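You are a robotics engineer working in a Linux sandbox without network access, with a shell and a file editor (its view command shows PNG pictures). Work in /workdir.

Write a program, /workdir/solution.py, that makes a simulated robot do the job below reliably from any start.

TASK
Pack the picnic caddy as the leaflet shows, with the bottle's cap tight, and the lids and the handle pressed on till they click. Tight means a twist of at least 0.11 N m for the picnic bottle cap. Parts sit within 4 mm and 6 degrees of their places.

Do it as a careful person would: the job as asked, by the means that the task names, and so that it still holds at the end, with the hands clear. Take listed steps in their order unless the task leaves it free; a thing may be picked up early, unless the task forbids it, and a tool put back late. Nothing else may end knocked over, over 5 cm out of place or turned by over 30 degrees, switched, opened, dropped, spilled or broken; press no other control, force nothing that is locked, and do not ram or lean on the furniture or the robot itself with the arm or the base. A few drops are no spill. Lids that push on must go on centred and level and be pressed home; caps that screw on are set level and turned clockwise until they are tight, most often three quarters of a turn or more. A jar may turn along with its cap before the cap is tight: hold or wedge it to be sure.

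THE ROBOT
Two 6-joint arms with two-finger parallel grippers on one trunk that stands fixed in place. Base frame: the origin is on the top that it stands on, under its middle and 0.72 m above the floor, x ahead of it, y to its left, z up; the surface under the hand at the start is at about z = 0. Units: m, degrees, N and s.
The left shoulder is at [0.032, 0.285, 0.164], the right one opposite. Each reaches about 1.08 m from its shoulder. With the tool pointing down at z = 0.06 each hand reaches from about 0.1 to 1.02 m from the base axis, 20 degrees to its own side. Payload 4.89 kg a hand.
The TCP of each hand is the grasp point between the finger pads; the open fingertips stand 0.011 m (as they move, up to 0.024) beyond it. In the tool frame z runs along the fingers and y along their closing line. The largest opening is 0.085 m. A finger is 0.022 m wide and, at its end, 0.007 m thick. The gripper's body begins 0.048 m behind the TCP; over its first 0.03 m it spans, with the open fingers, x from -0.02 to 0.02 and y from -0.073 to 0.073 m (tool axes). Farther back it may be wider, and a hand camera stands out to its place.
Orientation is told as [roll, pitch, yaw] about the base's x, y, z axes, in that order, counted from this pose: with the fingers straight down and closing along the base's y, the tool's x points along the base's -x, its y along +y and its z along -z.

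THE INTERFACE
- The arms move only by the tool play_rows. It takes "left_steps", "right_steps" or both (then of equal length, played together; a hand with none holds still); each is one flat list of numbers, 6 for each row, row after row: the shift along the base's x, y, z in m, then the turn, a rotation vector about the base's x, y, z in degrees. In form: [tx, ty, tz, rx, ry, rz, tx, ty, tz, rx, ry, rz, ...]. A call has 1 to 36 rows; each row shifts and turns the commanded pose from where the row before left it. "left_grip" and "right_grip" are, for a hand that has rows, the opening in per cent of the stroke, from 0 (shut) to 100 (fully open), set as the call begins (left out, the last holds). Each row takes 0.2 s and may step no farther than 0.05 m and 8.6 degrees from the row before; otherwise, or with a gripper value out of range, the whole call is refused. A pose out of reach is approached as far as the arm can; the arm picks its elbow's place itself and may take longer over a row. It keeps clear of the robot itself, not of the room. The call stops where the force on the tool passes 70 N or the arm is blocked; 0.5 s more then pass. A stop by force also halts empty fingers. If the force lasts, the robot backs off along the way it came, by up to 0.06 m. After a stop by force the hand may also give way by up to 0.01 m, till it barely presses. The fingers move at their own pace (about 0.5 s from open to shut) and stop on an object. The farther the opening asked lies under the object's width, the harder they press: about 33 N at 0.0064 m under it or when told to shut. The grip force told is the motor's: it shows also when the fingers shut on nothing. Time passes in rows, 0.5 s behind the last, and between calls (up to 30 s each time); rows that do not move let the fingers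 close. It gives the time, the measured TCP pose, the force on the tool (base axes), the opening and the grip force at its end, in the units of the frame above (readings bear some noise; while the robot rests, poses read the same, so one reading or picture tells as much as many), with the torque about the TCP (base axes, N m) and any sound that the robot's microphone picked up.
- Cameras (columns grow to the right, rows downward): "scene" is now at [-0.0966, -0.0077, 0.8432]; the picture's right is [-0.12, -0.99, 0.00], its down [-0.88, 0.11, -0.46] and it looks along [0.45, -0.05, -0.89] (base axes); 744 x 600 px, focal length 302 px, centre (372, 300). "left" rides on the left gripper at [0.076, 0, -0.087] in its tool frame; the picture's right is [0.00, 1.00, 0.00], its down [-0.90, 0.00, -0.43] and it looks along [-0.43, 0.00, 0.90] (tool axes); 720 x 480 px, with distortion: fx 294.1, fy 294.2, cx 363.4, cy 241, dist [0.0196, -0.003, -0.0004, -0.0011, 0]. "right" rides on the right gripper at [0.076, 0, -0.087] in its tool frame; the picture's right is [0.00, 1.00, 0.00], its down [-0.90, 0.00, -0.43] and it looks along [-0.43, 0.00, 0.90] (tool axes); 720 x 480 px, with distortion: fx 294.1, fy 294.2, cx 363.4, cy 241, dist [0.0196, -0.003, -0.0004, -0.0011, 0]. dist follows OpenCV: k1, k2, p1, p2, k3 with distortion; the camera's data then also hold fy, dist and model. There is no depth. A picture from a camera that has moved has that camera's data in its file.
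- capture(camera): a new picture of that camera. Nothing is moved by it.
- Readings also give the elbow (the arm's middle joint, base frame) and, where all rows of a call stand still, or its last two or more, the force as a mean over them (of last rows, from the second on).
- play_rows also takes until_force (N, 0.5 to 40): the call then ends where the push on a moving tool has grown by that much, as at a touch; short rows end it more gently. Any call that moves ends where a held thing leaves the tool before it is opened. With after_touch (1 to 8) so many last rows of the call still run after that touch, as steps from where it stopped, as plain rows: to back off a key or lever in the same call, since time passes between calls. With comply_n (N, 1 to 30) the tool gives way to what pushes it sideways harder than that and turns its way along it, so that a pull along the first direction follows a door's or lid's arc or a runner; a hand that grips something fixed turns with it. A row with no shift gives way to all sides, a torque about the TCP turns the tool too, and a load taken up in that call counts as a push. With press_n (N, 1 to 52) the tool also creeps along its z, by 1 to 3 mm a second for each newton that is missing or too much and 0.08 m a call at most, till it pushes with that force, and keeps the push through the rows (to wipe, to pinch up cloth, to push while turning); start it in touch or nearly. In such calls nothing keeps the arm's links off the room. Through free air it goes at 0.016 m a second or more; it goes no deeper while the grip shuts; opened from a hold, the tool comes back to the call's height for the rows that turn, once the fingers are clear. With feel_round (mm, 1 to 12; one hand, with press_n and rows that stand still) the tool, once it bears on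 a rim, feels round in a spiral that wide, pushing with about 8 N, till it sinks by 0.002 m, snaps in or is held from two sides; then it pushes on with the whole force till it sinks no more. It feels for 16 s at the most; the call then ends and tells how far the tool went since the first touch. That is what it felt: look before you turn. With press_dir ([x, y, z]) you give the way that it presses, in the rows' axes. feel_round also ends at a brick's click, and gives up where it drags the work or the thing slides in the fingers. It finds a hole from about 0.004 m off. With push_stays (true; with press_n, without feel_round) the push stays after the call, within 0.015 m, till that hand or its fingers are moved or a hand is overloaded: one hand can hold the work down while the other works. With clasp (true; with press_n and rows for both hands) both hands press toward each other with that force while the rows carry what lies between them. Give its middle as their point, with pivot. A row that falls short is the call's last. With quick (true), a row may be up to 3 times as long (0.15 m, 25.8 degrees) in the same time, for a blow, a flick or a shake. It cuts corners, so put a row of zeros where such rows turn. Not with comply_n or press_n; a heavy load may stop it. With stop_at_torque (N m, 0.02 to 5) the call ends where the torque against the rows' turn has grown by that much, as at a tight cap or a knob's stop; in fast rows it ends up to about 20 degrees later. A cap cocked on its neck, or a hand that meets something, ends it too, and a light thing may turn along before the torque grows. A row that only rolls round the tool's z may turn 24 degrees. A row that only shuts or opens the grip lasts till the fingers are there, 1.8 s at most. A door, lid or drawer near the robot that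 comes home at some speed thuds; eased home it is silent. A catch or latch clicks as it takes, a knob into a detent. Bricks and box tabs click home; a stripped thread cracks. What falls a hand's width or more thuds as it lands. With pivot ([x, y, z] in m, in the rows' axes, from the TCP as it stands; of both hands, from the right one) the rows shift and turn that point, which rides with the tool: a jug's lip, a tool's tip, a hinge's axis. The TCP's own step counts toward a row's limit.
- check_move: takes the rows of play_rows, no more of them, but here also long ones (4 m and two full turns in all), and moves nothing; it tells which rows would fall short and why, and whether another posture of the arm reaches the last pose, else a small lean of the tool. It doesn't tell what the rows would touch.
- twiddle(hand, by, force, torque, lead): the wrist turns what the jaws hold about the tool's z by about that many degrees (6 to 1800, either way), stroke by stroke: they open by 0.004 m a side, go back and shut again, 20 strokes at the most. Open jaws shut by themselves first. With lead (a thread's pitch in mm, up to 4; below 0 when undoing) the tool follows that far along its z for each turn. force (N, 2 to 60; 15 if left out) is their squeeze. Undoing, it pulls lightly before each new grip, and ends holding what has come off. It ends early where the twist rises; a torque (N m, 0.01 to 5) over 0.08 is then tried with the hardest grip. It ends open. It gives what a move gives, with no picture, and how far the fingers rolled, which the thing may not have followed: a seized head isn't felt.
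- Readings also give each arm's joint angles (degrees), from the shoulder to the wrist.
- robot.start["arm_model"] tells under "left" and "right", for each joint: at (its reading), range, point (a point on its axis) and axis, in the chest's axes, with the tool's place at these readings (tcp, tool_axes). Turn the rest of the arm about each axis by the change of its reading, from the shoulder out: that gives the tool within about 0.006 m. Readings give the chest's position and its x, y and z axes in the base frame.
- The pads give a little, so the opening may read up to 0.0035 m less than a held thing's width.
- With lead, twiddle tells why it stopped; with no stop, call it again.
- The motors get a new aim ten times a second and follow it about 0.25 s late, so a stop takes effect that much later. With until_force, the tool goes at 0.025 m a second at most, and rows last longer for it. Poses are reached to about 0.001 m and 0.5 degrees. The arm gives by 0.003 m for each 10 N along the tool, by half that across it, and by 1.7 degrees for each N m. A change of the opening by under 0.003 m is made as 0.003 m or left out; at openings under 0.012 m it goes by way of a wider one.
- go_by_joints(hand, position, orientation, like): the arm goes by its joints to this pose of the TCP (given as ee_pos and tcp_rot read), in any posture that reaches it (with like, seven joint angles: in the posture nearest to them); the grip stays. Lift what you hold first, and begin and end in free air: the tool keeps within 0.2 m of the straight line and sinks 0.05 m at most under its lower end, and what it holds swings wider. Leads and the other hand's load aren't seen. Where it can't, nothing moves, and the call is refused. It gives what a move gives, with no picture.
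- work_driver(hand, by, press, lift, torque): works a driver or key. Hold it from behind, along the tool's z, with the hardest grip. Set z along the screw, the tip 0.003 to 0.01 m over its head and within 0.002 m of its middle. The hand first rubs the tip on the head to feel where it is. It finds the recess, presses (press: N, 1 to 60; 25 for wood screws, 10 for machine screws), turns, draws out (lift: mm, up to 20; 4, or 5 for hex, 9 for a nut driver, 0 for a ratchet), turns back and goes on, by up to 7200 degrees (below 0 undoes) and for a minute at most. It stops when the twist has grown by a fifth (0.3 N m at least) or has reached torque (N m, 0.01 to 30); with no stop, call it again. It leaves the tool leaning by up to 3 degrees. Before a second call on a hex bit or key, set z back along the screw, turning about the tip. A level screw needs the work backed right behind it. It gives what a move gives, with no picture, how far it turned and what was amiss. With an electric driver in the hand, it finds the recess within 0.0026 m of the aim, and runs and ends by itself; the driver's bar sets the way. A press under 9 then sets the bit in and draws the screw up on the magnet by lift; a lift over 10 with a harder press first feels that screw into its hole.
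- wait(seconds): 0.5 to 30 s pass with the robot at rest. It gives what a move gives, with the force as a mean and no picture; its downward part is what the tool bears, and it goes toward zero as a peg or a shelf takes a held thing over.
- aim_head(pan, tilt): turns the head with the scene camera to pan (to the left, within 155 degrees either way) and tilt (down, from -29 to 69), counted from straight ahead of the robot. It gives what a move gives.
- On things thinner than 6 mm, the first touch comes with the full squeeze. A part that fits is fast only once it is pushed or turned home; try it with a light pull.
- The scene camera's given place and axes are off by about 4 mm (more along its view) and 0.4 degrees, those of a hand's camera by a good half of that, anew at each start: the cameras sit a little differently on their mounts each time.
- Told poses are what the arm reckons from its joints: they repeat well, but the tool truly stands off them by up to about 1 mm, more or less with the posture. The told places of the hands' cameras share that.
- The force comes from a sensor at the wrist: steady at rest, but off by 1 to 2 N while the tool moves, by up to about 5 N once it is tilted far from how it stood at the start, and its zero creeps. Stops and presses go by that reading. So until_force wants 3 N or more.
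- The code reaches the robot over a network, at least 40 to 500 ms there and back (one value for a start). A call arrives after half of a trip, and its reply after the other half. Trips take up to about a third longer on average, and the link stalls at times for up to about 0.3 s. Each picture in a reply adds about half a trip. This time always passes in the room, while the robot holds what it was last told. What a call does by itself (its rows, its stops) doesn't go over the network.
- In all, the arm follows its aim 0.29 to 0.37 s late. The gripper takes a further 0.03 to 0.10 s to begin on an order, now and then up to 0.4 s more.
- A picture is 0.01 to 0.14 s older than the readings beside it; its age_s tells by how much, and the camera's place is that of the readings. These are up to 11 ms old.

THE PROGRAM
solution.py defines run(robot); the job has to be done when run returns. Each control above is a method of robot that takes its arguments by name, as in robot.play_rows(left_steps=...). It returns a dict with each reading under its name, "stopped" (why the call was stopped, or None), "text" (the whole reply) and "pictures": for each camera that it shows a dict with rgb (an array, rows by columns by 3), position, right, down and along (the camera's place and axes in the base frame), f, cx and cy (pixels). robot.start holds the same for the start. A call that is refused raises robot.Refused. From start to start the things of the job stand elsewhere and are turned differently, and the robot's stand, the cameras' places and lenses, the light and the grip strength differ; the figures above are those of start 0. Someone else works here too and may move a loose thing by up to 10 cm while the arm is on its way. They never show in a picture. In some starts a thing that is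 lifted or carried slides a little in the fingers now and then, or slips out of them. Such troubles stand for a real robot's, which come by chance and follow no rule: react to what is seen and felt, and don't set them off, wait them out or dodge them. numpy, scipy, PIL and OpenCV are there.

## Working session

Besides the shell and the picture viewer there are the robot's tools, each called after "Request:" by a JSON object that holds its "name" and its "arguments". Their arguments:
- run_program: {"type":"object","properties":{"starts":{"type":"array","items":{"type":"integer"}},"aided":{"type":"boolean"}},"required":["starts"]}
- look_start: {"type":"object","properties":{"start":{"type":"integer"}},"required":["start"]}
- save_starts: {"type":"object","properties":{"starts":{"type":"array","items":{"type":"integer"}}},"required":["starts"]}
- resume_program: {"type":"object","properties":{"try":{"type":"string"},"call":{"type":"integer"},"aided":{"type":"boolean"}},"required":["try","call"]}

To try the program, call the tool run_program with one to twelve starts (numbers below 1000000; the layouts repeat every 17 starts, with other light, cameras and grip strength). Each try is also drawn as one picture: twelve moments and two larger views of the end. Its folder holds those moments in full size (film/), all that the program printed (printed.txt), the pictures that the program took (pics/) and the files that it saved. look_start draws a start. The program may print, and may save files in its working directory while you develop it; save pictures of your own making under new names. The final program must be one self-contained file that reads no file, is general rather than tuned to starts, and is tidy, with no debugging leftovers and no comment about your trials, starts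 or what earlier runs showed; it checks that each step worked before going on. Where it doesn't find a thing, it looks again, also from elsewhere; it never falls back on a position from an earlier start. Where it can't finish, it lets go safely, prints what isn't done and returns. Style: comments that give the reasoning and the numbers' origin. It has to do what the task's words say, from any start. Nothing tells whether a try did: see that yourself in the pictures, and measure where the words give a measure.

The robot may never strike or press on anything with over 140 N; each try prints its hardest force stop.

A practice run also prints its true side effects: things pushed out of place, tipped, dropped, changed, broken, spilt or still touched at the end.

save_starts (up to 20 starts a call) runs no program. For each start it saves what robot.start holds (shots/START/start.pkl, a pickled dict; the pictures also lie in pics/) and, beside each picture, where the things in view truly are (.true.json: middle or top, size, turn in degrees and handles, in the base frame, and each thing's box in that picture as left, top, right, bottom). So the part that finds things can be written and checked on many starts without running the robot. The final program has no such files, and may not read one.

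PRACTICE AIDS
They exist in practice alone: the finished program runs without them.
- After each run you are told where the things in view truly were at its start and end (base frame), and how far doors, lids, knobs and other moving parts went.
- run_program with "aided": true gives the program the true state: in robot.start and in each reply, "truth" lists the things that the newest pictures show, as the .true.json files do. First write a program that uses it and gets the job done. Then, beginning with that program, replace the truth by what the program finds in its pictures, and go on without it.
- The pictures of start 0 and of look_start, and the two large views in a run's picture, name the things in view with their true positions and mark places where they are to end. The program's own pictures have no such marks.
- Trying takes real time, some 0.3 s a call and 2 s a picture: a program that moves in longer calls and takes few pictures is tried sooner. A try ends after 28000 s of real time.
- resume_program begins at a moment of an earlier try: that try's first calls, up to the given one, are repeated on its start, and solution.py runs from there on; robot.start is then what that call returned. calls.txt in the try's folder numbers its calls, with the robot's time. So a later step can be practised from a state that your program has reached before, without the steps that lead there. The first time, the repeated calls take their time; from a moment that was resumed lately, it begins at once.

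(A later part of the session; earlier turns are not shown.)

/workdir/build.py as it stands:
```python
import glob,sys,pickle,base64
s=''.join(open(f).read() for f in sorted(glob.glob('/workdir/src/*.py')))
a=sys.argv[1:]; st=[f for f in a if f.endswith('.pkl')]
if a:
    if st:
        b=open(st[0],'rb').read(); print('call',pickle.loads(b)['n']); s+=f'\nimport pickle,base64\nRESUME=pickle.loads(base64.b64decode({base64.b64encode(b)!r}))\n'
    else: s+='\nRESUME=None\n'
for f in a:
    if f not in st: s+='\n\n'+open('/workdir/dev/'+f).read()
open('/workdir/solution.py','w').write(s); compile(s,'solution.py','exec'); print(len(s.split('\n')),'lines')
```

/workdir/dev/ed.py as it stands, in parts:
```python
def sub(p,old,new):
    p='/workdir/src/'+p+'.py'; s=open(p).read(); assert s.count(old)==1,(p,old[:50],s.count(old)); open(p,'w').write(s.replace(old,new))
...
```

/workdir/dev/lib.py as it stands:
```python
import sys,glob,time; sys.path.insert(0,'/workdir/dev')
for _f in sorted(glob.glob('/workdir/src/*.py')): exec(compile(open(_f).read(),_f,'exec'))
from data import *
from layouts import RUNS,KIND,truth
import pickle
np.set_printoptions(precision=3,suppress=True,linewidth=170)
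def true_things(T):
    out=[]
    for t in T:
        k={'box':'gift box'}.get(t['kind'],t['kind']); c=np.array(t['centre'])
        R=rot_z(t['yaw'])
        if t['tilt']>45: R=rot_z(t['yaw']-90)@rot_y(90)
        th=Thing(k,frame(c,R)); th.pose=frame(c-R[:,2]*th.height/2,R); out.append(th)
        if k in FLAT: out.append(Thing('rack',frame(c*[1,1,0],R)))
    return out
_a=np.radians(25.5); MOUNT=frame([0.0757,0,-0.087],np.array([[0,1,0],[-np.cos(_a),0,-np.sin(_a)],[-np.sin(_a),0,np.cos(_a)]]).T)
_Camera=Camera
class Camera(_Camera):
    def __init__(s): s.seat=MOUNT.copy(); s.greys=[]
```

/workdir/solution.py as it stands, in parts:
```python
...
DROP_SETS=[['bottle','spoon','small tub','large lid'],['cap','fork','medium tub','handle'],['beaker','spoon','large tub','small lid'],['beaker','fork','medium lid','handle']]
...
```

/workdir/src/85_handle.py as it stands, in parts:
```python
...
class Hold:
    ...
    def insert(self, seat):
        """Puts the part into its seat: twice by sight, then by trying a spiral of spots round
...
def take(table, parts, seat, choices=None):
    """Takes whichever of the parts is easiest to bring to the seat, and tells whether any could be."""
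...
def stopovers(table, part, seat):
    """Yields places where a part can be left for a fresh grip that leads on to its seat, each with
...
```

```bash
cd /workdir && cat src/85_handle.py
```

```text
# ======================================================================================
# Taking a part and setting it down
# ======================================================================================
class Seat:
    """A place for a part: its pose in the frame of its host, or of the table if that is None, and
    how deep it goes in or on. The final one is where the leaflet shows it."""

    def __init__(self, host, local, depth=0.025, final=False):
        self.host, self.local, self.depth, self.final = host, local, depth, final
        self.rise = depth + 0.055  # from so high the camera sees half of the mouth past the part

    @property
    def pose(self):
        return self.host.pose @ self.local if self.host else self.local

    def holds(self, part):
        return lean_of(part.pose) < 5 and np.linalg.norm((part.pose - self.pose)[:3, 3]) < 0.004


class Hold:
    """A part in a hand, on its way to a seat."""

    def __init__(self, table, plan, seat):
        self.table, self.arms, self.seat = table, table.arms, seat
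        self.hand, self.part, self.grip = plan.hand, plan.part, plan.grip
        self.within = np.linalg.inv(self.arms.tool(self.hand)) @ self.part.pose
        self.taken = self.within  # how it sat when it was taken, or after it last slid
        self.width, self.origin = self.arms.opening(self.hand), Seat(None, self.part.pose)

    def track(self):
        """Lets the part's model follow the tool; the fingers tell whether it is still there."""
        self.part.pose = self.arms.tool(self.hand) @ self.within
        if self.arms.opening(self.hand) < self.width - 0.003:
            self.table.hold = None
            raise self.table.lose(self.part, "has slipped out of the fingers", self.seat)

    def move(self, pose, step, **options):
        """Takes the part straight to this pose; a round one keeps its turn about its own axis."""
        if self.part.is_round:
            tilt = Rotation.align_vectors(pose[:3, 2], self.part.pose[:3, 2])[0]
            pose = frame(pose[:3, 3], tilt.as_matrix() @ self.part.pose[:3, :3])
        stopped = self.arms.straight(self.hand, pose @ np.linalg.inv(self.within), step, **options)
        self.track()
        return stopped

    def lower(self, spot, depth):
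        """Lowers the part's foot toward a spot that lies so deep behind a rim, until it bears.
        Friction leaves the wrist half a degree off, which is up to 2 mm at a long part's foot.
        So on the way to the rim the foot is set right again and again, by shifts alone."""
        for height in (depth + 0.008, depth + 0.005, depth + 0.002):
            if self.move(frame(spot + height * UP, self.part.pose[:3, :3]), 0.002, until_force=4):
                return
            log('     foot',(self.part.pose[:3,3]-spot)*1000)
        self.move(shifted(self.part.pose, -(depth + 0.01) * UP), 0.002, until_force=4)

    def inspect(self, view):
        """Measures how the part sits in the fingers. Mostly that is as it was taken, within the
        doubts of that moment; a wider search is believed only where it fits clearly better."""
        tool = self.arms.tool(self.hand)
        pads = tool @ frame((tip_reach(self.width) - 0.008) * UP)
        self.part.pose = tool @ self.taken
        near = [2.0, 1.0, 0.3, 0.1, 0.2, 0] if self.part.is_round else [2.0, 1.0, 0.3, 1.5, 1.0, 0.3]
        if not is_level(self.origin.pose):  # the way it lay was less well known than that it stood
            near = np.maximum(near, [0, 0, 1.5, 0.5, 1.5, 0.5])
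        pose, share, _ = fit(self.part, [view], self.table.things, near, (6, 4, 2, 1.5), pads)
        if self.part.is_round:  # a flat part is seen edge on, which does not tell how far it has slid
            wide = np.maximum(near, [4, 0, 4, 0, 5, 0])
            slid, slid_share, _ = fit(self.part, [view], self.table.things, wide, (14, 9, 6, 4, 2, 1.5), pads)
            if slid_share > share + 0.2:
                pose = slid
                self.taken = np.linalg.inv(tool) @ pose
        self.part.pose, self.within = pose, np.linalg.inv(tool) @ pose

    def carry(self, seat):
        """Carries the part to over its seat, with the wrist turned to where there is most room."""
        spins = np.arange(0, 360, 10) if self.part.is_round else [0]
        tools = np.array([seat.pose @ frame(axes=rot_z(spin)) @ np.linalg.inv(self.within) for spin in spins])
        others = [thing for thing in self.table.things if thing is not self.part]
        strain = pose_strain(self.hand, others, self.arms.capsules(self.hand), tools,
                             [(0, self.grip.release), (seat.rise, self.grip.width)])
        over, home = (solve_joints(self.hand, [shifted(tool, rise * UP) for tool in tools])[0] for rise in (seat.rise, 0))
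        costs = smoothed(strain) + abs(over - self.arms.joints(self.hand)).max(1) / 900
        if not any(self.table.go(self.hand, over[i], home[i]) for i in np.argsort(costs)[:12] if np.isfinite(costs[i])):
            raise Setback(f"there is no way to carry the {self.part.kind} to its place")

    def aim(self, seat):
        """Brings the part square over its seat. Both are measured by the same camera, so that what
        it and the arm are off by drops out: the part from high up, where nothing hides its foot,
        and the caddy until two looks in a row agree."""
        view = self.arms.look(self.hand)
        self.inspect(view)
        self.table.see_caddy(view)
        if seat.host is not self.table.caddy:
            self.table.see_packed([view], seat.host)
        for _ in range(4):
            before = seat.pose
            self.move(shifted(before, (seat.depth + 0.015) * UP), 0.006, until_force=8)
            self.table.see_caddy(self.arms.look(self.hand))
            if np.linalg.norm((seat.pose - before)[:2, 3]) < 0.0015:
                return
        raise Setback("the caddy does not keep still")

    def is_over(self, seat):
        return abs(self.part.pose - seat.pose)[:2].max() < 0.02

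    def short(self, seat):
        """How far the part is from being home, if it has not slid in the fingers."""
        return (self.part.pose - seat.pose)[2, 3]

    def insert(self, seat):
        """Puts the part into its seat: twice by sight, then by trying a spiral of spots round
        that, about as far apart as the part has play. Sliding about would only drag the work."""
        pitch = 0.0008 if self.part.is_round else 0.00055
        for index in (0, *range(15)):
            if index:
                self.lift(0.012)
            else:
                self.lift(seat.rise - self.short(seat))
                self.aim(seat)
            aside = rot_z(137.5 * index) @ [pitch * np.sqrt(index), 0, 0]  # the golden angle spreads them evenly
            self.lower(seat.pose[:3, 3] + aside, seat.depth)
            log('   short',(self.part.pose - seat.pose)[:3, 3]*1000,aside*1000); index or tr(self.arms,self.hand,self.part.kind,seat.host.kind)
            if self.short(seat) < 0.4 * seat.depth:
                return
            if self.short(seat) > seat.depth - 0.006:
                # Its foot stands on the rim, which tells how far it has slid in the fingers.
                slide = frame(self.arms.tool(self.hand)[2, :3] * (seat.depth - self.short(seat)))
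                self.taken, self.within = slide @ self.taken, slide @ self.within
                self.track()
        raise Setback(f"the {self.part.kind} does not go into its place")

    def lift(self, height):
        if height > 0.005:
            self.move(shifted(self.part.pose, height * UP), 0.008)

    def let_go(self):
        self.arms.set_opening(self.hand, self.grip.release)
        self.table.hold = None
        if self.grip.by_edges:  # straight up, fingers beside a stem would catch its head
            self.arms.straight(self.hand, self.arms.tool(self.hand) @ frame(-0.025 * UP), 0.008)
        self.arms.straight(self.hand, shifted(self.arms.tool(self.hand), HOVER * UP))

    def set_down(self, seat):
        """Leaves the part in a seat that is not its final one."""
        self.seat = seat
        if not self.is_over(seat):
            self.carry(seat)
        if seat.host:
            self.insert(seat)
        else:
            self.move(shifted(seat.pose, (seat.depth + 0.015) * UP), 0.006, until_force=8)
            self.lower(seat.pose[:3, 3], seat.depth)
        self.part.pose = frame([*self.part.pose[:2, 3], seat.pose[2, 3]], seat.pose[:3, :3])
        self.let_go()


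def come_over(table, plans, rise):
    """Carries out the best of the plans that has paths as far as just over its part, and gives it
    with the tool's pose at the part set right by what the camera shows from there."""
    arms = table.arms
    for plan in sorted(plans, key=lambda plan: plan.cost + 0.4 * sum(map(plan.is_like, table.tried)))[:24]:
        part, hand = plan.part, plan.hand
        if find_paths(plan, table.things, {side: arms.joints(side) for side in HANDS}, rise):
            arms.follow(table.sweep(OTHER[hand]), plan.park)
            arms.set_opening(hand, STROKE)
            log('   plan', hand, 'lean', plan.grip.lean, 'cost', round(plan.cost, 2))
            if arms.allows(hand, np.vstack([plan.approach, plan.onward[0]]), plan.onward):
                break
    else:
        return None
    table.tried.append(plan)
    arms.follow(table.sweep(hand), plan.approach)
    tool_on_part = np.linalg.inv(part.pose) @ plan.pick
    for look in range(5):  # two looks in a row have to agree, since someone may be moving the part
        before, view = part.middle, arms.look(hand)
        if part in table.packed:
            table.see_caddy(view)
            table.see_packed([view], part)
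        else:
            table.see_loose(view, part)
        plan.pick = part.pose @ tool_on_part
        if look and np.linalg.norm(part.middle - before) < 0.0015:
            return plan
        arms.straight(hand, shifted(plan.pick, (HOVER - 0.015) * UP), 0.008)
    raise Setback(f"the {part.kind} does not keep still")


def close_on(table, plan):
    """Goes down from over the part and grips it; if that fails, goes up again."""
    arms, hand, grip = table.arms, plan.hand, plan.grip
    stopped = arms.straight(hand, plan.pick, 0.005, grip.approach, until_force=6)
    if stopped and (arms.tool(hand) - plan.pick)[2, 3] > 0.002:  # less than that is a touch of the table
        fault = "is not as it seemed: the fingers met something"
    else:
        if grip.by_edges and not stopped:  # fingertips that do not skim the table ride over a thin part
            arms.straight(hand, shifted(plan.pick, -0.004 * UP), 0.0007, until_force=3)
        arms.set_opening(hand, max(grip.width - 0.008, 0))  # 6.4 mm under the width gives the full squeeze
        if -0.0035 < arms.opening(hand) - grip.width < 0.002:
            return
        fault = "was not between the fingers"
        arms.set_opening(hand, grip.approach)
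    arms.straight(hand, shifted(plan.pick, HOVER * UP))
    raise table.lose(plan.part, fault)


def take(table, parts, seat, choices=None):
    """Takes whichever of the parts is easiest to bring to the seat, and tells whether any could be."""
    plans = [plan for part in parts for plan in transfer_plans(table.things, part, seat.pose, seat.rise, choices)]
    plan = come_over(table, plans, seat.rise)
    if plan is not None:
        close_on(table, plan)
        table.hold = Hold(table, plan, seat)
        table.hold.lift(HOVER)
    return plan is not None


def reach(table, part, most_lean=45):
    """Brings a hand over a part that is to stay where it is, as plumb as there is room for."""
    choices = [grip for grip in GRIPS[part.kind] if abs(grip.lean) <= most_lean and not grip.by_edges]
    return come_over(table, transfer_plans(table.things, part, part.pose, HOVER, choices), HOVER)


def touch_top(arms, hand, part):
    """Lowers the shut fingertips onto the middle of a part, and tells whether they met its top."""
    axes = arms.tool(hand)[:3, :3]
    touch = frame(apply(part.pose, part.height * UP) - tip_reach(0) * axes[:, 2], axes)
    arms.straight(hand, shifted(touch, 0.025 * UP), 0.008, 0.0)
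    return bool(arms.straight(hand, shifted(touch, -0.006 * UP), 0.002, until_force=4))


def feel_which_way_up(table, part):
    """A tub is open at its top and a lid or cap is shut there; if the fingertips find it
    otherwise, the part stands on its head."""
    turned_over = frame(part.height * UP, rot_y(180))
    if lean_of(part.pose) > 90:
        part.pose = part.pose @ turned_over
    plan = reach(table, part, 0)
    if plan is not None:
        if touch_top(table.arms, plan.hand, part) == (part.kind in TUBS):
            part.pose = part.pose @ turned_over
        table.arms.straight(plan.hand, shifted(plan.pick, HOVER * UP))
        table.unsure.remove(part.kind)


def free_spots(things, count):
    """Spots on the table that both hands reach, with the most room round them."""
    grid = np.stack(np.meshgrid(np.arange(0.2, 0.61, 0.02), np.arange(-0.3, 0.51, 0.02), 0.02), -1).reshape(-1, 3)
    room = np.min([thing.distance(grid, 0.3) for thing in things]
                  + [capsule_distance(grid[None], *capsule)[0] / 2 for hand in HANDS
                     for capsule in arm_capsules(hand, np.zeros(6))[:1]], axis=0)
    spots = []
    for _ in range(count):
        spots.append(grid[room.argmax(), :2])
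        room[np.linalg.norm(grid[:, :2] - spots[-1], axis=1) < 0.13] = -1
    return spots


def stopovers(table, part, seat):
    """Yields places where a part can be left for a fresh grip that leads on to its seat, each with
    the grips to take it there: upright ones, then ones on its side. Cutlery does not stand on the
    table, but the handle's slot holds it."""
    others = [thing for thing in table.things if thing is not part]
    spots = free_spots(others, 5)

    def on_table(rests, yaws):
        poses = placed(rests, np.array([[*spot, yaw, index] for spot in spots for yaw in yaws
                                        for index in range(len(rests))]))
        return [Seat(None, pose) for pose in poses
                if all(thing.distance(apply(pose, part.skin)).min() > 0.02 for thing in others)]

    def leads_to(stop, goals):
        return any(transfer_plans(others, Thing(part.kind, stop.pose), goal.pose, goal.rise) for goal in goals)

    if part.is_round:
        upright = on_table([np.eye(4)], [0])
    else:
        upright = [Seat(table.caddy, frame(WELL_FLOOR * UP, rot_z(turn)), CADDY_TOP - WELL_FLOOR)
                   for turn in (0, 180) if part.kind != "handle"]
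    upright = [stop for stop in upright if leads_to(stop, [seat])]
    yield from ((stop, None) for stop in upright)
    picks = sorted(transfer_plans(others, part, part.pose, HOVER, any_grips(part)), key=lambda plan: plan.cost)
    choices = list(dict.fromkeys(plan.grip for plan in picks))[:6]
    goals = upright[:2] + [seat] * (part.kind not in table.unsure)
    lying = [rest for rest in resting_poses(part.kind, FALLEN) if not is_level(rest)]
    yield from ((stop, choices) for stop in on_table(lying, np.arange(0, 360, 45)) if choices and leads_to(stop, goals))


def fetch(table, kind, seat):
    """Takes a part of this kind with a grip that will do for its seat. One that lies badly is
    first set down elsewhere, as often as it takes to turn it the right way up."""
    for _ in range(5):
        parts = [part for part in table.loose if part.kind == kind]
        part = min(parts, key=lambda part: lean_of(part.pose))
        if kind in table.unsure and is_level(part.pose):
            feel_which_way_up(table, part)
        if kind not in table.unsure and take(table, parts, seat):
            return
        stop = next((stop for stop, choices in stopovers(table, part, seat) if take(table, [part], stop, choices)), None)
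        if stop is None:
            break
        log('   stopover',stop.pose[:3,3]*1000,lean_of(stop.pose))
        table.hold.set_down(stop)
    raise Setback(f"there is no way to take the {kind}")
```

```bash
cd /workdir && cat src/90_job.py; cat dev/hook.py dev/drop.py sm dev/ed.py
```

```text
# ======================================================================================
# The job
# ======================================================================================
CLICKING = LIDS + ("handle",)
PUSHES = (15, 25, 35, 45, 52)  # N: push fits are told to take 5 to 45, and the robot gives up to 52
CAP_START, CAP_HOME, CAP_PITCH = 0.154, 0.148, 0.003  # its foot's heights on the bottle, felt with the arm
TIGHT = 0.17  # N m: half as much again as the task asks, for what the sensor may be off by


def seat_for(table, kind):
    """Where the next part of this kind belongs."""
    if kind == "cap":  # it meets the thread 12 mm below the bottle's mouth
        host, place, depth = table.packed_of("bottle"), CAP_START * UP, 0.012
    elif kind in LIDS:
        host = table.packed_of(kind.replace("lid", "tub"))
        place, depth = (host.height - 0.0095) * UP, 0.010
    elif table.packed_of(kind):  # the second beaker's shoulder comes to rest on the first one's rim
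        host, place, depth = table.packed_of(kind), 0.037 * UP, 0.031
    else:
        x, y = (WELLS.get(kind) or SLOTS[kind])[:2]
        host, place, depth = table.caddy, [x * MM, y * MM, WELL_FLOOR], CADDY_TOP - WELL_FLOOR
    return Seat(host, frame(place), depth, final=True)


def push_till_click(arms, hand, clicks, forces):
    """Pushes down harder and harder until more than so many clicks have been heard."""
    for force in forces:
        if arms.clicks > clicks or arms.press(hand, force, np.zeros((6, 6))):
            break
    return arms.clicks > clicks


def pack(table, kind):
    """Puts a part of this kind in its place."""
    arms, seat = table.arms, seat_for(table, kind)
    if table.hold and table.hold.part.kind != kind:
        table.hold.set_down(table.hold.origin)
    if table.hold is None:
        fetch(table, kind, seat)
    hold, part, clicks = table.hold, table.hold.part, arms.clicks
    hold.seat = seat
    try:
        hold.carry(seat)
        hold.insert(seat)
    except Setback:
        # A fresh grip may do better. But a flat part would not find its rack again from afar.
        if table.hold and table.caddy and (part.is_round or hold.is_over(hold.origin)):
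            hold.set_down(hold.origin)
        raise
    # While it is held, it stays level. More than 35 N would make it slide in the fingers.
    if kind in CLICKING and push_till_click(arms, hold.hand, clicks, PUSHES[:1 if hold.grip.by_edges else 3]):
        table.fast.add(part)
    tr(arms,hold.hand,kind)
    table.put(part, frame(seat.pose[:3, 3], rot_z(yaw_of(part.pose))))
    hold.let_go()
    if part not in table.fast:  # a click is proof enough; the others have to show in their place
        view = arms.look(hold.hand)
        table.see_caddy(view)
        if not (table.see_packed([view], part)
                or table.see_packed(table.look_over(hold.hand, part.middle, (0.25, 0.25, 0.25)), part)):
            raise table.lose(part, "is not in its place", seat)


def reach_packed(table, part, most_lean):
    plan = reach(table, part, most_lean)
    if plan is None:
        raise Setback(f"there is no way to reach the {part.kind}")
    return plan


def press_home(table, part):
    """Presses on the middle of a part with the shut fingertips."""
    arms, plan = table.arms, reach_packed(table, part, 45)
    clicks = arms.clicks
    clicked = touch_top(arms, plan.hand, part) and push_till_click(arms, plan.hand, clicks, PUSHES)
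    arms.straight(plan.hand, shifted(plan.pick, HOVER * UP))
    if not clicked:
        raise Setback(f"the {part.kind} does not click")
    table.fast.add(part)


def clockwise_roll(arms, hand):
    """The last joint's angle, counted clockwise as seen from above; the left arm is a mirror image."""
    return arms.joints(hand)[5] * MIRROR[hand][1]


def free_rolls(table, hand):
    """The range of clockwise rolls, round the present one, over which a hand on the cap has room."""
    joints, now = table.arms.joints(hand), clockwise_roll(table.arms, hand)
    rolls = np.arange(JOINT_LOW[5] + 6, JOINT_HIGH[5] - 5, 5.0)
    others = [thing for thing in table.things if thing.kind not in ("bottle", "cap")]
    sweep = Sweep(hand, others, table.arms.capsules(hand), table.arms.opening(hand) + 0.012)
    blocked = rolls[sweep.slack([np.r_[joints[:5], roll * MIRROR[hand][1]] for roll in rolls]).min(1) < 0.004]
    return max([rolls[0], *(blocked[blocked < now] + 5)]), min([rolls[-1], *(blocked[blocked > now] - 5)])


def tighten(table, cap):
    """Turns the cap clockwise, stroke by stroke, until it resists with the twist asked for. A push
    from above wedges the bottle against the floor of its well, so that it does not turn along."""
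    arms = table.arms
    plan = reach_packed(table, cap, 0)
    hand, grip = plan.hand, plan.grip
    roll = functools.partial(clockwise_roll, arms, hand)
    home = table.packed_of("bottle").pose[2, 3] + CAP_HOME
    close_on(table, plan)
    low, high = free_rolls(table, hand)
    log('   rolls',low,high,roll())
    first_roll, turned, stopped = roll(), 0.0, None
    for _ in range(20):
        while not stopped and (count := int(min((high - roll()) / 6, 35))) > 1:
            start = roll()
            stopped = arms.press(hand, 20 if turned < 900 else 40, [[0, 0, 0, 0, 0, -6]] * count + [[0] * 6],
                                 stop_at_torque=TIGHT)
            turned += roll() - start
        log('   cap turned',turned,'sank',(plan.pick-arms.tool(hand))[2,3]*1000,stopped)
        arms.set_opening(hand, grip.release)
        if stopped or turned > 1500:
            break
        sunk = min(CAP_PITCH * turned / 360, cap.pose[2, 3] - home)
        rolls = np.linspace(roll(), low, int((high - low) / 20) + 2)
        arms.straight(hand, shifted(plan.pick, (0.003 - sunk) * UP) @ frame(axes=rot_z(rolls[0] - first_roll)))
        arms.rows(hand, [[0, 0, 0, 0, 0, -step] for step in np.diff(rolls)])
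        arms.straight(hand, shifted(plan.pick, -sunk * UP) @ frame(axes=rot_z(low - first_roll)))
        arms.set_opening(hand, grip.width - 0.008)
    arms.straight(hand, shifted(arms.tool(hand), (HOVER - 0.015) * UP))
    # A cap that is cocked on its neck resists too, but it stands higher than one that is home.
    cap.pose = frame([*cap.pose[:2, 3], (cap.pose[2, 3] + home) / 2])
    table.put(cap, fit(cap, [arms.look(hand)], table.things, [1, 1, 3, 0, 0, 0], (8, 5, 3, 2, 1.5))[0])
    log('   cap over home',(cap.pose[2,3]-home)*1000); tr(arms,hand,'cap','bottle')
    if "torque" not in str(stopped) or cap.pose[2, 3] > home + 0.003:
        raise Setback("the cap is not tight yet")
    table.fast.add(cap)


def steps_left(table):
    """What the leaflet still asks for, in its order, as (words, function, argument)."""
    packed, steps = list(table.packed), []
    for kind in PARTS:
        part = next((part for part in packed if part.kind == kind), None)
        if part is None:
            steps.append((f"pack the {kind}", pack, kind))
        else:
            packed.remove(part)
        if kind == "cap" and part not in table.fast:
            steps.append(("tighten the cap", tighten, part))
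        if kind in CLICKING and part not in table.fast:
            steps.append((f"press the {kind} home", press_home, part))
    return steps


def leave(table):
    """Sets down whatever is still in a hand and takes both hands away."""
    for _ in range(3):
        try:
            if table.hold:
                table.hold.set_down(table.hold.origin)
            for hand in HANDS:
                table.park(hand)
            return
        except Setback as setback:
            print(f"Setback: {setback}."); log('SETBACK',setback)
    if table.hold:  # there is no way back, so it is lowered till it bears on whatever is under it
        hand, part = table.hold.hand, table.hold.part
        lowest = apply(part.pose, part.skin)[:, 2].min()
        table.arms.straight(hand, shifted(table.arms.tool(hand), -lowest * UP), 0.005, until_force=4)
        table.hold.let_go()


def work(table):
    """Takes the steps in turn. After a setback it finds what was lost and begins the step anew."""
    setbacks = collections.Counter()
    while (steps := steps_left(table)) and setbacks[len(steps)] < 7:
        words, step, argument = steps[0]
        due = ["caddy"] + PARTS[:len(table.packed) + 1]
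        try:
            if not table.surveyed:
                table.first_survey()
            elif table.lost or table.missing(due):
                table.find(due)
            else:
                log('==',words); SPY.tag=getattr(argument,'kind',argument); dump_state(table,len(steps))
                step(table, argument)
                table.tried = []
        except Setback as setback:
            print(f"Setback: {setback}."); log('SETBACK',setback)
            setbacks[len(steps)] += 1


def run(robot):
    table = Table(Arms(robot))
    if RESUME: load_state(table)
    try:
        work(table)
    finally:
        leave(table)
        undone = [words for words, _, _ in steps_left(table)]
        print("Not done: " + ", ".join(undone) + "." if undone else "The caddy is packed.")
import pickle,time,re
KIND={'picnic caddy':'caddy','small picnic tub':'small tub','medium picnic tub':'medium tub','large picnic tub':'large tub','picnic bottle':'bottle','picnic beaker':'beaker','picnic fork':'fork','picnic spoon':'spoon','small tub lid':'small lid','medium tub lid':'medium lid','large tub lid':'large lid','picnic bottle cap':'cap','caddy handle':'handle','leaflet':'leaflet','picnic gift box':'gift box'}
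np.set_printoptions(precision=2,suppress=True,linewidth=200)
LOG=open('log.txt','w'); SHOTS=[]; T0=time.time()
def log(*a): print(*a,file=LOG,flush=True)
class Spy:
    def __init__(s,r): s.r=r; s.start=r.start; s.Refused=r.Refused; s.n=RESUME['n'] if RESUME else 0; s.last=r.start; s.truth=[]; s.tag=''
    def __getattr__(s,name):
        def f(**a):
            s.n+=1; r=getattr(s.r,name)(**a)
            if name=='capture':
                c=a['camera']; p=dict(r['pictures'][c]); p['rgb']=cv2.imencode('.png',p['rgb'])[1]
                s.truth=[dict(t,kind=KIND.get(t['name'])) for t in r.get('truth') or []]
                SHOTS.append(dict(cam=c,tag=s.tag,pic=p,state={k:v for k,v in s.last.items() if k not in('pictures','text','truth','arm_model')},truth=s.truth,n=s.n))
                log(f'#{s.n} capture {c} shot{len(SHOTS)-1}')
            elif name!='check_move':
                s.last=r; h=a.get('hand') or ('left' if 'left_steps' in a else 'right')
                o={k:(round(v,3) if isinstance(v,float) else v) for k,v in a.items() if 'steps' not in k and k!='hand'}
                extra={k:v for k,v in r.items() if k not in s.start and k not in('truth','taken') and 'mean' not in k and 'joints allow' not in k}
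                log(f"#{s.n} t={r['time_s']:.0f} {name[:5]} {h[0]} n={len(a.get(h+'_steps',[]))//6} {o or ''} p={np.array(r[h+'_ee_pos'])*1000} F={np.array(r[h+'_force'])} T={np.array(r[h+'_ft_torque'])} w={r[h+'_grip_width']*1000:.1f}/{r[h+'_finger_force']:.0f}",'STOP '+r['stopped'][:60] if r['stopped'] else '',{k:v for k,v in extra.items() if 'stopped' not in k} or '',np.array(r[h+'_mean force']) if h+'_mean force' in r and 'press_n' in a else '')
                for l in r['text'].split('\n'):
                    if not re.match(r'(time_s|left_|right_|chest|head pan|truth|\w+ joints allow)',l) and l.strip() and len(l)<400 and not l.startswith('stopped') and l.split(':')[0] not in extra: log('     |',l)
            return r
        return f
_fit=fit
def fit(thing,views,things,doubt,*a,**k):
    r=_fit(thing,views,things,doubt,*a,**k)
    if len(views)==1 or k.get('calibrate'):
        B=k.get('basis') if k.get('basis') is not None else (a[1] if len(a)>1 else thing.pose)
        m=apply(r[0],thing.height/2*UP); d=(m-thing.middle)@B[:3,:3]*1000
        rv=Rotation.from_matrix(r[0][:3,:3]@thing.pose[:3,:3].T).as_rotvec(degrees=True)@B[:3,:3]
        tr=[(m-np.array(t['centre']))*1000 for t in SPY.truth if t['kind']==thing.kind]
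        if r[2]: log(f'     fit {thing.kind} d={d} r={rv} share={r[1]:.2f} n={r[2]}',f'err={min(tr,key=np.linalg.norm).round(1)}' if tr else '')
        if len(views)==1: SHOTS[-1].setdefault('fits',[]).append(dict(kind=thing.kind,before=thing.pose,after=r[0],doubt=doubt,basis=B,share=r[1],n=r[2])); SHOTS[-1]['seat']=views[0].camera.seat; SHOTS[-1]['things']=[(t.kind,t.pose) for t in things]
    return r
_run=run
def run(robot):
    global SPY
    SPY=Spy(robot)
    try: _run(SPY)
    finally:
        pickle.dump(dict(shots=SHOTS,truth=[]),open('data.pkl','wb')); print(f'calls {SPY.n} shots {len(SHOTS)} sim {SPY.last["time_s"]:.0f}s real {time.time()-T0:.0f}s')

def dump_state(table,k):
    T=table.things
    pickle.dump(dict(loose=[(t.kind,t.pose) for t in table.loose],packed=[(t.kind,t.pose,s) for t,s in table.packed.items()],fixtures=[(t.kind,t.pose) for t in table.fixtures],
      seats={h:c.seat for h,c in table.arms.cameras.items()},greys={h:c.greys for h,c in table.arms.cameras.items()},n=SPY.n,k=k,fast=[t.kind for t in table.fast]),open(f'state{k}.pkl','wb'))
def load_state(table):
    R=RESUME
    if 'things' in R: R=dict(R,loose=[t for t in R['things'] if t[0] not in('rack','wall')],fixtures=[t for t in R['things'] if t[0] in('rack','wall')],packed=[],k=0)
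    table.loose=[Thing(*t) for t in R['loose']]; table.fixtures=[Thing(*t) for t in R['fixtures']]; table.packed={Thing(k,p):s for k,p,s in R['packed']}
    for h,c in table.arms.cameras.items(): c.seat=R['seats'][h]; c.greys=R['greys'][h]
    table.surveyed=True
    table.fast={t for t in table.packed if t.kind in R.get('fast',['cap'])}

DEVOFF=np.zeros(3)
def tr(arms,h,*kinds):
    if 'truth' in SPY.last: arms.look(h); log('    true',[(t['kind'],t['centre'],t['yaw'],t['tilt'],t['foot_top_z']) for t in SPY.truth if t['kind'] in kinds])
# dev only: lets parts fall on purpose, to practise the recovery
DROP_SETS=[['bottle','spoon','small tub','large lid'],['cap','fork','medium tub','handle'],['beaker','spoon','large tub','small lid'],['beaker','fork','medium lid','handle']]
DROPS=None; TILT=0.5
_carry=Hold.carry; _follow=Arms.follow
def carry(self,seat):
    global DROPS,RNG
    if DROPS is None:
        RNG=np.random.default_rng(int(abs(SPY.start['pictures']['scene']['position'][0])*1e6)); DROPS=list(DROP_SETS[RNG.integers(4)]); log('DROPS',DROPS)
    if not(seat.final and self.part.kind in DROPS): return _carry(self,seat)
    DROPS.remove(self.part.kind); arms=self.arms; h=self.hand
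    def follow(a,sweep,path):
        Arms.follow=_follow; f=RNG.uniform(0.2,1.15); k=max(int(len(path)*f),2); _follow(a,sweep,path[:k])
        tilt=RNG.uniform(25,50)*RNG.choice([-1,1]) if RNG.random()<TILT and f<0.7 and self.part.is_round else 0
        if tilt: a.straight(h,shifted(a.tool(h),0.02*UP)@frame(axes=rot_y(tilt)))
        log('DROP',self.part.kind,'f',f,'tilt',tilt); a.set_opening(h,self.grip.release+0.01); a.set_opening(h,max(self.grip.width-0.008,0)); SPY.wait(seconds=1.0)
        if tilt: a.straight(h,a.tool(h)@frame(axes=rot_y(-tilt)))
        SPY.capture(camera='scene'); log('    true',[(t['kind'],t['centre'],t['yaw'],t['tilt']) for t in SPY.truth if t['kind']==self.part.kind])
    Arms.follow=follow
    try: _carry(self,seat)
    finally: Arms.follow=_follow
Hold.carry=carry
_search=search
def search(wanted,views,things,manners,region=TABLE):
    global DEBUG
    O=[]; DEBUG=O.extend; t=time.time(); q=_fit; F=_search(wanted,views,things,manners,region)
    log('   search',wanted,len(views),f'{time.time()-t:.0f}s',[(f.kind,(f.middle*1000).round(),round(lean_of(f.pose))) for f in F] if len(F)<4 else len(F))
    if ASKEW in manners: log('   offers',[(round(s,2),t.kind,(t.middle*1000).round(),round(lean_of(t.pose))) for s,t in sorted(O,key=lambda o:-o[0])[:4]])
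    return F
#!/bin/bash
# sm run : one line per step
for d in runs/$1*; do echo "-- $d"; sed 's/  */ /g; s/\[ /[/g; s/ \]/]/g; s/'"'"'//g' $d/log.txt | awk '
/^==/ {if(l) print l; l=$0; sub(/== (pack )?(the )?/,"",l); next}
/^ plan/ {l=l" <"substr($2,1,1)$4">"; next}
/^ short/ {gsub(/[\[\]]/,""); l=l" z"int($4+($4>0?0.5:-0.5)); next}
/^ cap turned/ {l=l" turned "int($3)" sank "substr($5,1,4)" T"$NF; next}
/feel_round/ {l=l" FEEL"}
/heard: / {match($0,/heard: [a-z, ]*/); h=substr($0,RSTART+7,RLENGTH-7); f=""; if(match($0,/press_n: [0-9]*/)) f="@"substr($0,RSTART+9,RLENGTH-9); l=l" ("h f")"}
/leant on/ {l=l" LEANT"}
/left the tool/ {l=l" LEFT"}
/^DROP / {l=l" DROP"; next}
/^ stopover/ {l=l" =>"int($NF); next}
/^SETBACK/ {l=l" !!"substr($0,9,60)}
END {print l}' | paste -sd';' | fold -w 2000; done
def sub(p,old,new):
    p='/workdir/src/'+p+'.py'; s=open(p).read(); assert s.count(old)==1,(p,old[:50],s.count(old)); open(p,'w').write(s.replace(old,new))
def between(p,a,b,new):
    p='/workdir/src/'+p+'.py'; s=open(p).read(); assert s.count(a)==1,(a,s.count(a)); i=s.index(a); j=s.index(b,i) if b else len(s); open(p,'w').write(s[:i]+new+s[j:])
```

```bash
cd /workdir && export OMP_NUM_THREADS=1 OPENBLAS_NUM_THREADS=1 && python - <<'E'
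import sys; sys.path.insert(0,'dev')
from ed import *
sub('85_handle','''        stop = next((stop for stop, choices in stopovers(table, part, seat) if take(table, [part], stop, choices)), None)
''','''        stops = itertools.islice(stopovers(table, part, seat), 10)  # where ten fail, the pick is at fault
        stop = next((stop for stop, choices in stops if take(table, [part], stop, choices)), None)
''')
E
python build.py hook.py; cat dev/t_plan.py; cat dev/t_mc.py; (time python dev/t_plan.py 0 1 2 3 4 5 6 7 8 > /tmp/p1.txt 2>&1 &  python dev/t_plan.py 9 10 11 12 13 14 15 16 > /tmp/p2.txt 2>&1; wait); cat /tmp/p1.txt /tmp/p2.txt | cut -c1-330 | head -60
```

```text
2031 lines
from lib import *
class FakeArms: pass
def world(i):
    table=Table(None); T=true_things(truth(i)); table.loose=[t for t in T if t.kind!='rack']; table.fixtures=[t for t in T if t.kind=='rack']
    points=np.vstack([apply(t.pose,t.skin) for t in T]+[ARM_BASE-0.15])
    table.fixtures+=[Thing("wall",frame([points[:,0].max()+0.02,0,0])),Thing("next bench",frame([0.3,points[:,1].min()-0.4,0]))]
    return table
def best(table,parts,goal,rise,J,choices=None):
    P=sorted([p for part in parts for p in transfer_plans(table.things,part,goal,rise,choices)],key=lambda p:p.cost)
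    for n,p in enumerate(P[:24]):
        if find_paths(p,table.things,J,rise): return p,f'{p.hand[0]}{p.grip.lean}/{p.cost:.1f}'+(f'#{n}' if n else '')
    return None,f'FAIL({len(P)})'
if __name__=='__main__':
  for i in map(int,sys.argv[1:]):
    table=world(i); J={h:posture(2,0.36,0.37,90) for h in HANDS}; line=[]; t0=time.time()
    for k in PARTS:
        seat=seat_for(table,k); parts=[t for t in table.loose if t.kind==k]
        p,s=best(table,parts,seat.pose,seat.rise,J); line.append(f'{k[0]+k.split()[-1][:3]}:'+s)
        if p: J[OTHER[p.hand]]=p.park[-1]; J[p.hand]=solve_joints(p.hand,shifted(p.place,HOVER*UP))[0][0]
        part=p.part if p else parts[0]; table.put(part,seat.pose)
        if k=='cap': line.append('turn:'+best(table,[part],part.pose,HOVER,J,[g for g in GRIPS['cap'] if g.lean==0])[1])
    print(i,f'{time.time()-t0:.0f}s',' '.join(line),flush=True)
# Monte-Carlo of awkward parts: python t_mc.py MODE SEED layouts..   MODE: slide | lie | flip
from t_plan import *
mode=sys.argv[1]; rng=np.random.default_rng(int(sys.argv[2])); stats=collections.Counter()
def plan(table,parts,seat,J,choices=None):
    P=sorted([p for part in parts for p in transfer_plans(table.things,part,seat.pose,seat.rise,choices)],key=lambda p:p.cost)
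    return next((p for p in P[:24] if find_paths(p,table.things,J,seat.rise)),None)
def sim(table,part,seat,J):
    out=''
    for _ in range(5):
        if part.kind in table.unsure and is_level(part.pose): table.unsure.clear()
        if part.kind not in table.unsure:
            p=plan(table,[part],seat,J)
            if p: return out+f'{p.hand[0]}{p.grip.lean}',True
        for stop,choices in stopovers(table,part,seat):
            p=plan(table,[part],stop,J,choices)
            if p: break
        else: break
        part.pose=stop.pose; out+=f'{p.hand[0]}{p.grip.lean}{"t"*(p.grip.twist>0)}>'+('S' if stop.host else 'U' if is_level(stop.pose) else 'L')+'>'
    gap,who=min((t.distance(apply(part.pose,part.skin)).min(),t.kind) for t in table.things if t is not part)
    return out+f'FAIL[{who} {gap*1000:.0f} at {part.middle[0]:.2f},{part.middle[1]:.2f} picks {len(transfer_plans(table.things,part,part.pose,0.01,any_grips(part)))}]',False
for i in map(int,sys.argv[3:]):
    table=world(i); J={h:posture(-20,PARK_REACH,PARK_HEIGHT,90) for h in HANDS}; line=[]; t0=time.time()
    for k in PARTS:
        seat=seat_for(table,k); part=[t for t in table.loose if t.kind==k][-1]; home=part.pose; table.unsure=set()
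        if not(mode=='slide' and k in FLAT or mode=='flip' and k in FLAT+('bottle',)):
            for _ in range(300):
                if mode=='slide': part.pose=shifted(home,rot_z(rng.uniform(0,360))@[rng.uniform(0.04,0.1),0,0])
                else:
                    rests=[r for r in resting_poses(k,FALLEN) if not is_level(r)] if mode=='lie' else [frame(part.height*UP,rot_y(180))]
                    s=rng.random(); xy=home[:2,3]*s+seat.pose[:2,3]*(1-s)+rng.normal(0,0.04,2)
                    part.pose=placed(rests,np.array([[*xy,rng.uniform(0,360),rng.integers(len(rests))]]))[0]
                    if k in ENDS_ALIKE: table.unsure={k}
                P=apply(part.pose,part.skin)
                if all(t.distance(P).min()>(0.015 if mode=='slide' else 0) for t in table.things if t is not part) and all(capsule_distance(P[None],*c).min()>0.01 for c in POST+[arm_capsules(h,np.zeros(6))[0] for h in HANDS]): break
            if mode=='lie' and part.is_round and rng.random()<0.7:  # rolls till it meets something
                d=unit(np.cross(part.pose[:3,2],UP))*rng.choice([-1,1])*0.002
                for _ in range(50):
                    P=apply(shifted(part.pose,d),part.skin)
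                    if any(t.distance(P).min()<0 for t in table.things if t is not part) or any(capsule_distance(P[None],*c).min()<0 for c in POST+[arm_capsules(h,np.zeros(6))[0] for h in HANDS]): break
                    part.pose=shifted(part.pose,d)
            t1=time.time(); s,ok=sim(table,part,seat,J); stats[ok,s.count('>')//2]+=1
            if not ok or time.time()-t1>20 or (mode!='lie' and '>' in s): line.append(f'{k[0]+k.split()[-1][:3]}:{s}'+(f'({time.time()-t1:.0f}s)' if time.time()-t1>15 else ''))
        table.put(part,seat.pose)
    print(i,f'{time.time()-t0:.0f}s',' '.join(line),flush=True)
print(dict(stats))
0 12s bbot:l0/1.3 ccap:l0/2.0 turn:l0/3.0 bbea:r0/1.0 bbea:r0/1.1 sspo:r0/0.8 ffor:r0/1.2 stub:l0/2.3 mtub:r0/1.6 ltub:r0/1.4 slid:l15/2.2 mlid:l0/1.9 llid:r15/2.5 hhan:r10/1.2
1 11s bbot:r0/1.0 ccap:l0/2.6 turn:r0/2.9 bbea:r0/1.0 bbea:r32/2.9 sspo:r0/0.7 ffor:r0/0.9 stub:r0/2.1 mtub:r0/1.4 ltub:l0/1.5 slid:r0/2.4 mlid:r0/1.7 llid:r0/1.7 hhan:r10/1.2
2 13s bbot:r0/1.2 ccap:l15/2.6 turn:r0/3.1 bbea:l0/1.0 bbea:r0/1.0 sspo:r0/0.8 ffor:r0/1.2 stub:r0/2.2 mtub:l0/1.2 ltub:l0/1.2 slid:l0/2.2 mlid:r0/2.3 llid:r0/2.0 hhan:r10/1.3
3 13s bbot:r0/0.9 ccap:l0/1.9 turn:r0/2.8 bbea:l0/1.2 bbea:r20/1.7 sspo:r0/1.1 ffor:r10/1.5 stub:l0/2.3 mtub:l0/1.3 ltub:l0/1.5 slid:l0/2.2 mlid:r0/2.2 llid:r0/2.0 hhan:r10/1.2
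4 11s bbot:l0/0.9 ccap:l0/1.5 turn:l0/2.5 bbea:l0/0.9 bbea:l0/1.0 sspo:l0/1.1 ffor:l0/1.2 stub:l20/2.3 mtub:l0/1.1 ltub:l0/1.2 slid:l15/2.5 mlid:r15/3.0 llid:l30/3.1 hhan:l10/1.4
5 13s bbot:r0/1.0 ccap:l0/2.0 turn:r0/2.8 bbea:r0/1.1 bbea:r0/1.1 sspo:r0/0.8 ffor:r0/1.0 stub:r0/2.2 mtub:r0/1.4 ltub:r0/1.6 slid:r0/2.4 mlid:r0/1.5 llid:r0/1.6 hhan:r10/1.1
6 13s bbot:r0/0.9 ccap:r0/1.7 turn:r0/2.9 bbea:r0/1.0 bbea:l0/1.1 sspo:r0/0.9 ffor:r0/1.0 stub:r0/2.5 mtub:r0/1.8 ltub:l0/1.4 slid:l0/2.4 mlid:l0/1.9 llid:l0/2.0 hhan:r10/1.3
7 13s bbot:r0/1.0 ccap:r0/2.0 turn:r0/2.9 bbea:l0/1.0 bbea:r20/1.5 sspo:r0/0.8 ffor:r0/1.0 stub:l0/2.3 mtub:l0/1.3 ltub:r0/1.6 slid:l0/2.1 mlid:r0/2.2 llid:r0/1.8 hhan:r10/1.2
8 12s bbot:r0/0.9 ccap:r0/2.1 turn:r0/2.8 bbea:l0/1.1 bbea:r45/3.3 sspo:r0/0.7 ffor:r0/1.1 stub:r0/2.3 mtub:r0/1.5 ltub:r0/1.5 slid:l0/2.1 mlid:l0/1.9 llid:l0/1.7 hhan:r10/1.1
9 14s bbot:r0/1.1 ccap:l0/1.7 turn:l0/2.7 bbea:r0/1.0 bbea:l0/1.1 sspo:r0/0.9 ffor:r0/1.1 stub:l20/2.5 mtub:l0/1.4 ltub:r0/1.5 slid:l0/2.0 mlid:r15/2.6 llid:l0/1.8 hhan:r10/1.3
10 13s bbot:r0/1.1 ccap:r0/1.8 turn:l0/3.0 bbea:r0/1.0 bbea:l0/1.1 sspo:r0/1.1 ffor:r10/1.5 stub:l0/2.2 mtub:l0/1.4 ltub:r0/1.4 slid:l0/2.0 mlid:r0/1.9 llid:r0/1.9 hhan:r10/1.2
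11 16s bbot:l0/0.9 ccap:l0/1.9 turn:r0/2.9 bbea:l0/1.1 bbea:r0/1.2 sspo:l0/1.5 ffor:l0/1.7 stub:l0/2.3 mtub:l0/1.5 ltub:r0/1.6 slid:l0/2.2 mlid:l0/1.9 llid:r0/1.9 hhan:r10/1.2
12 12s bbot:r40/2.4 ccap:r0/1.6 turn:r0/2.7 bbea:r0/0.9 bbea:r20/1.6 sspo:r0/0.8 ffor:r0/0.9 stub:r20/2.5 mtub:l0/1.6 ltub:r0/1.5 slid:r0/2.4 mlid:r0/2.2 llid:r0/2.0 hhan:r10/1.2
13 12s bbot:r60/3.7 ccap:l0/2.1 turn:r0/3.1 bbea:l0/1.0 bbea:r0/1.1 sspo:l0/1.4 ffor:l0/1.8 stub:r0/2.3 mtub:l0/1.1 ltub:l20/1.5 slid:l15/2.2 mlid:l0/2.0 llid:r15/2.7 hhan:r10/1.2
14 13s bbot:r0/0.9 ccap:r15/2.1 turn:r0/2.7 bbea:l0/1.1 bbea:r0/1.0 sspo:r0/0.9 ffor:r0/0.9 stub:r0/2.3 mtub:r0/1.2 ltub:r0/1.5 slid:r0/2.0 mlid:r0/2.0 llid:r0/2.3 hhan:r10/1.3
15 13s bbot:r0/0.9 ccap:r0/1.6 turn:r0/2.6 bbea:r0/1.0 bbea:r0/1.0 sspo:r0/0.7 ffor:r0/1.0 stub:l0/2.5 mtub:l0/1.3 ltub:l0/1.3 slid:r0/2.3 mlid:l0/1.8 llid:r15/2.7 hhan:r10/1.1
16 13s bbot:r0/0.8 ccap:r0/1.7 turn:r0/2.5 bbea:l0/1.3 bbea:r0/1.2 sspo:l0/1.9 ffor:l-10/3.1 stub:r0/2.3 mtub:r0/1.5 ltub:r0/1.3 slid:r0/2.2 mlid:r0/1.9 llid:r0/1.6 hhan:r20/1.5
real	1m52.260s
user	1m50.575s
sys	0m0.981s
```

```bash
cd /workdir && python build.py hook.py && grep -c "DROP_SETS" solution.py; ls runs | tail -5
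```

```text
2031 lines
0
025_start0
026_start18
026_start22
026_start25
026_start26
```

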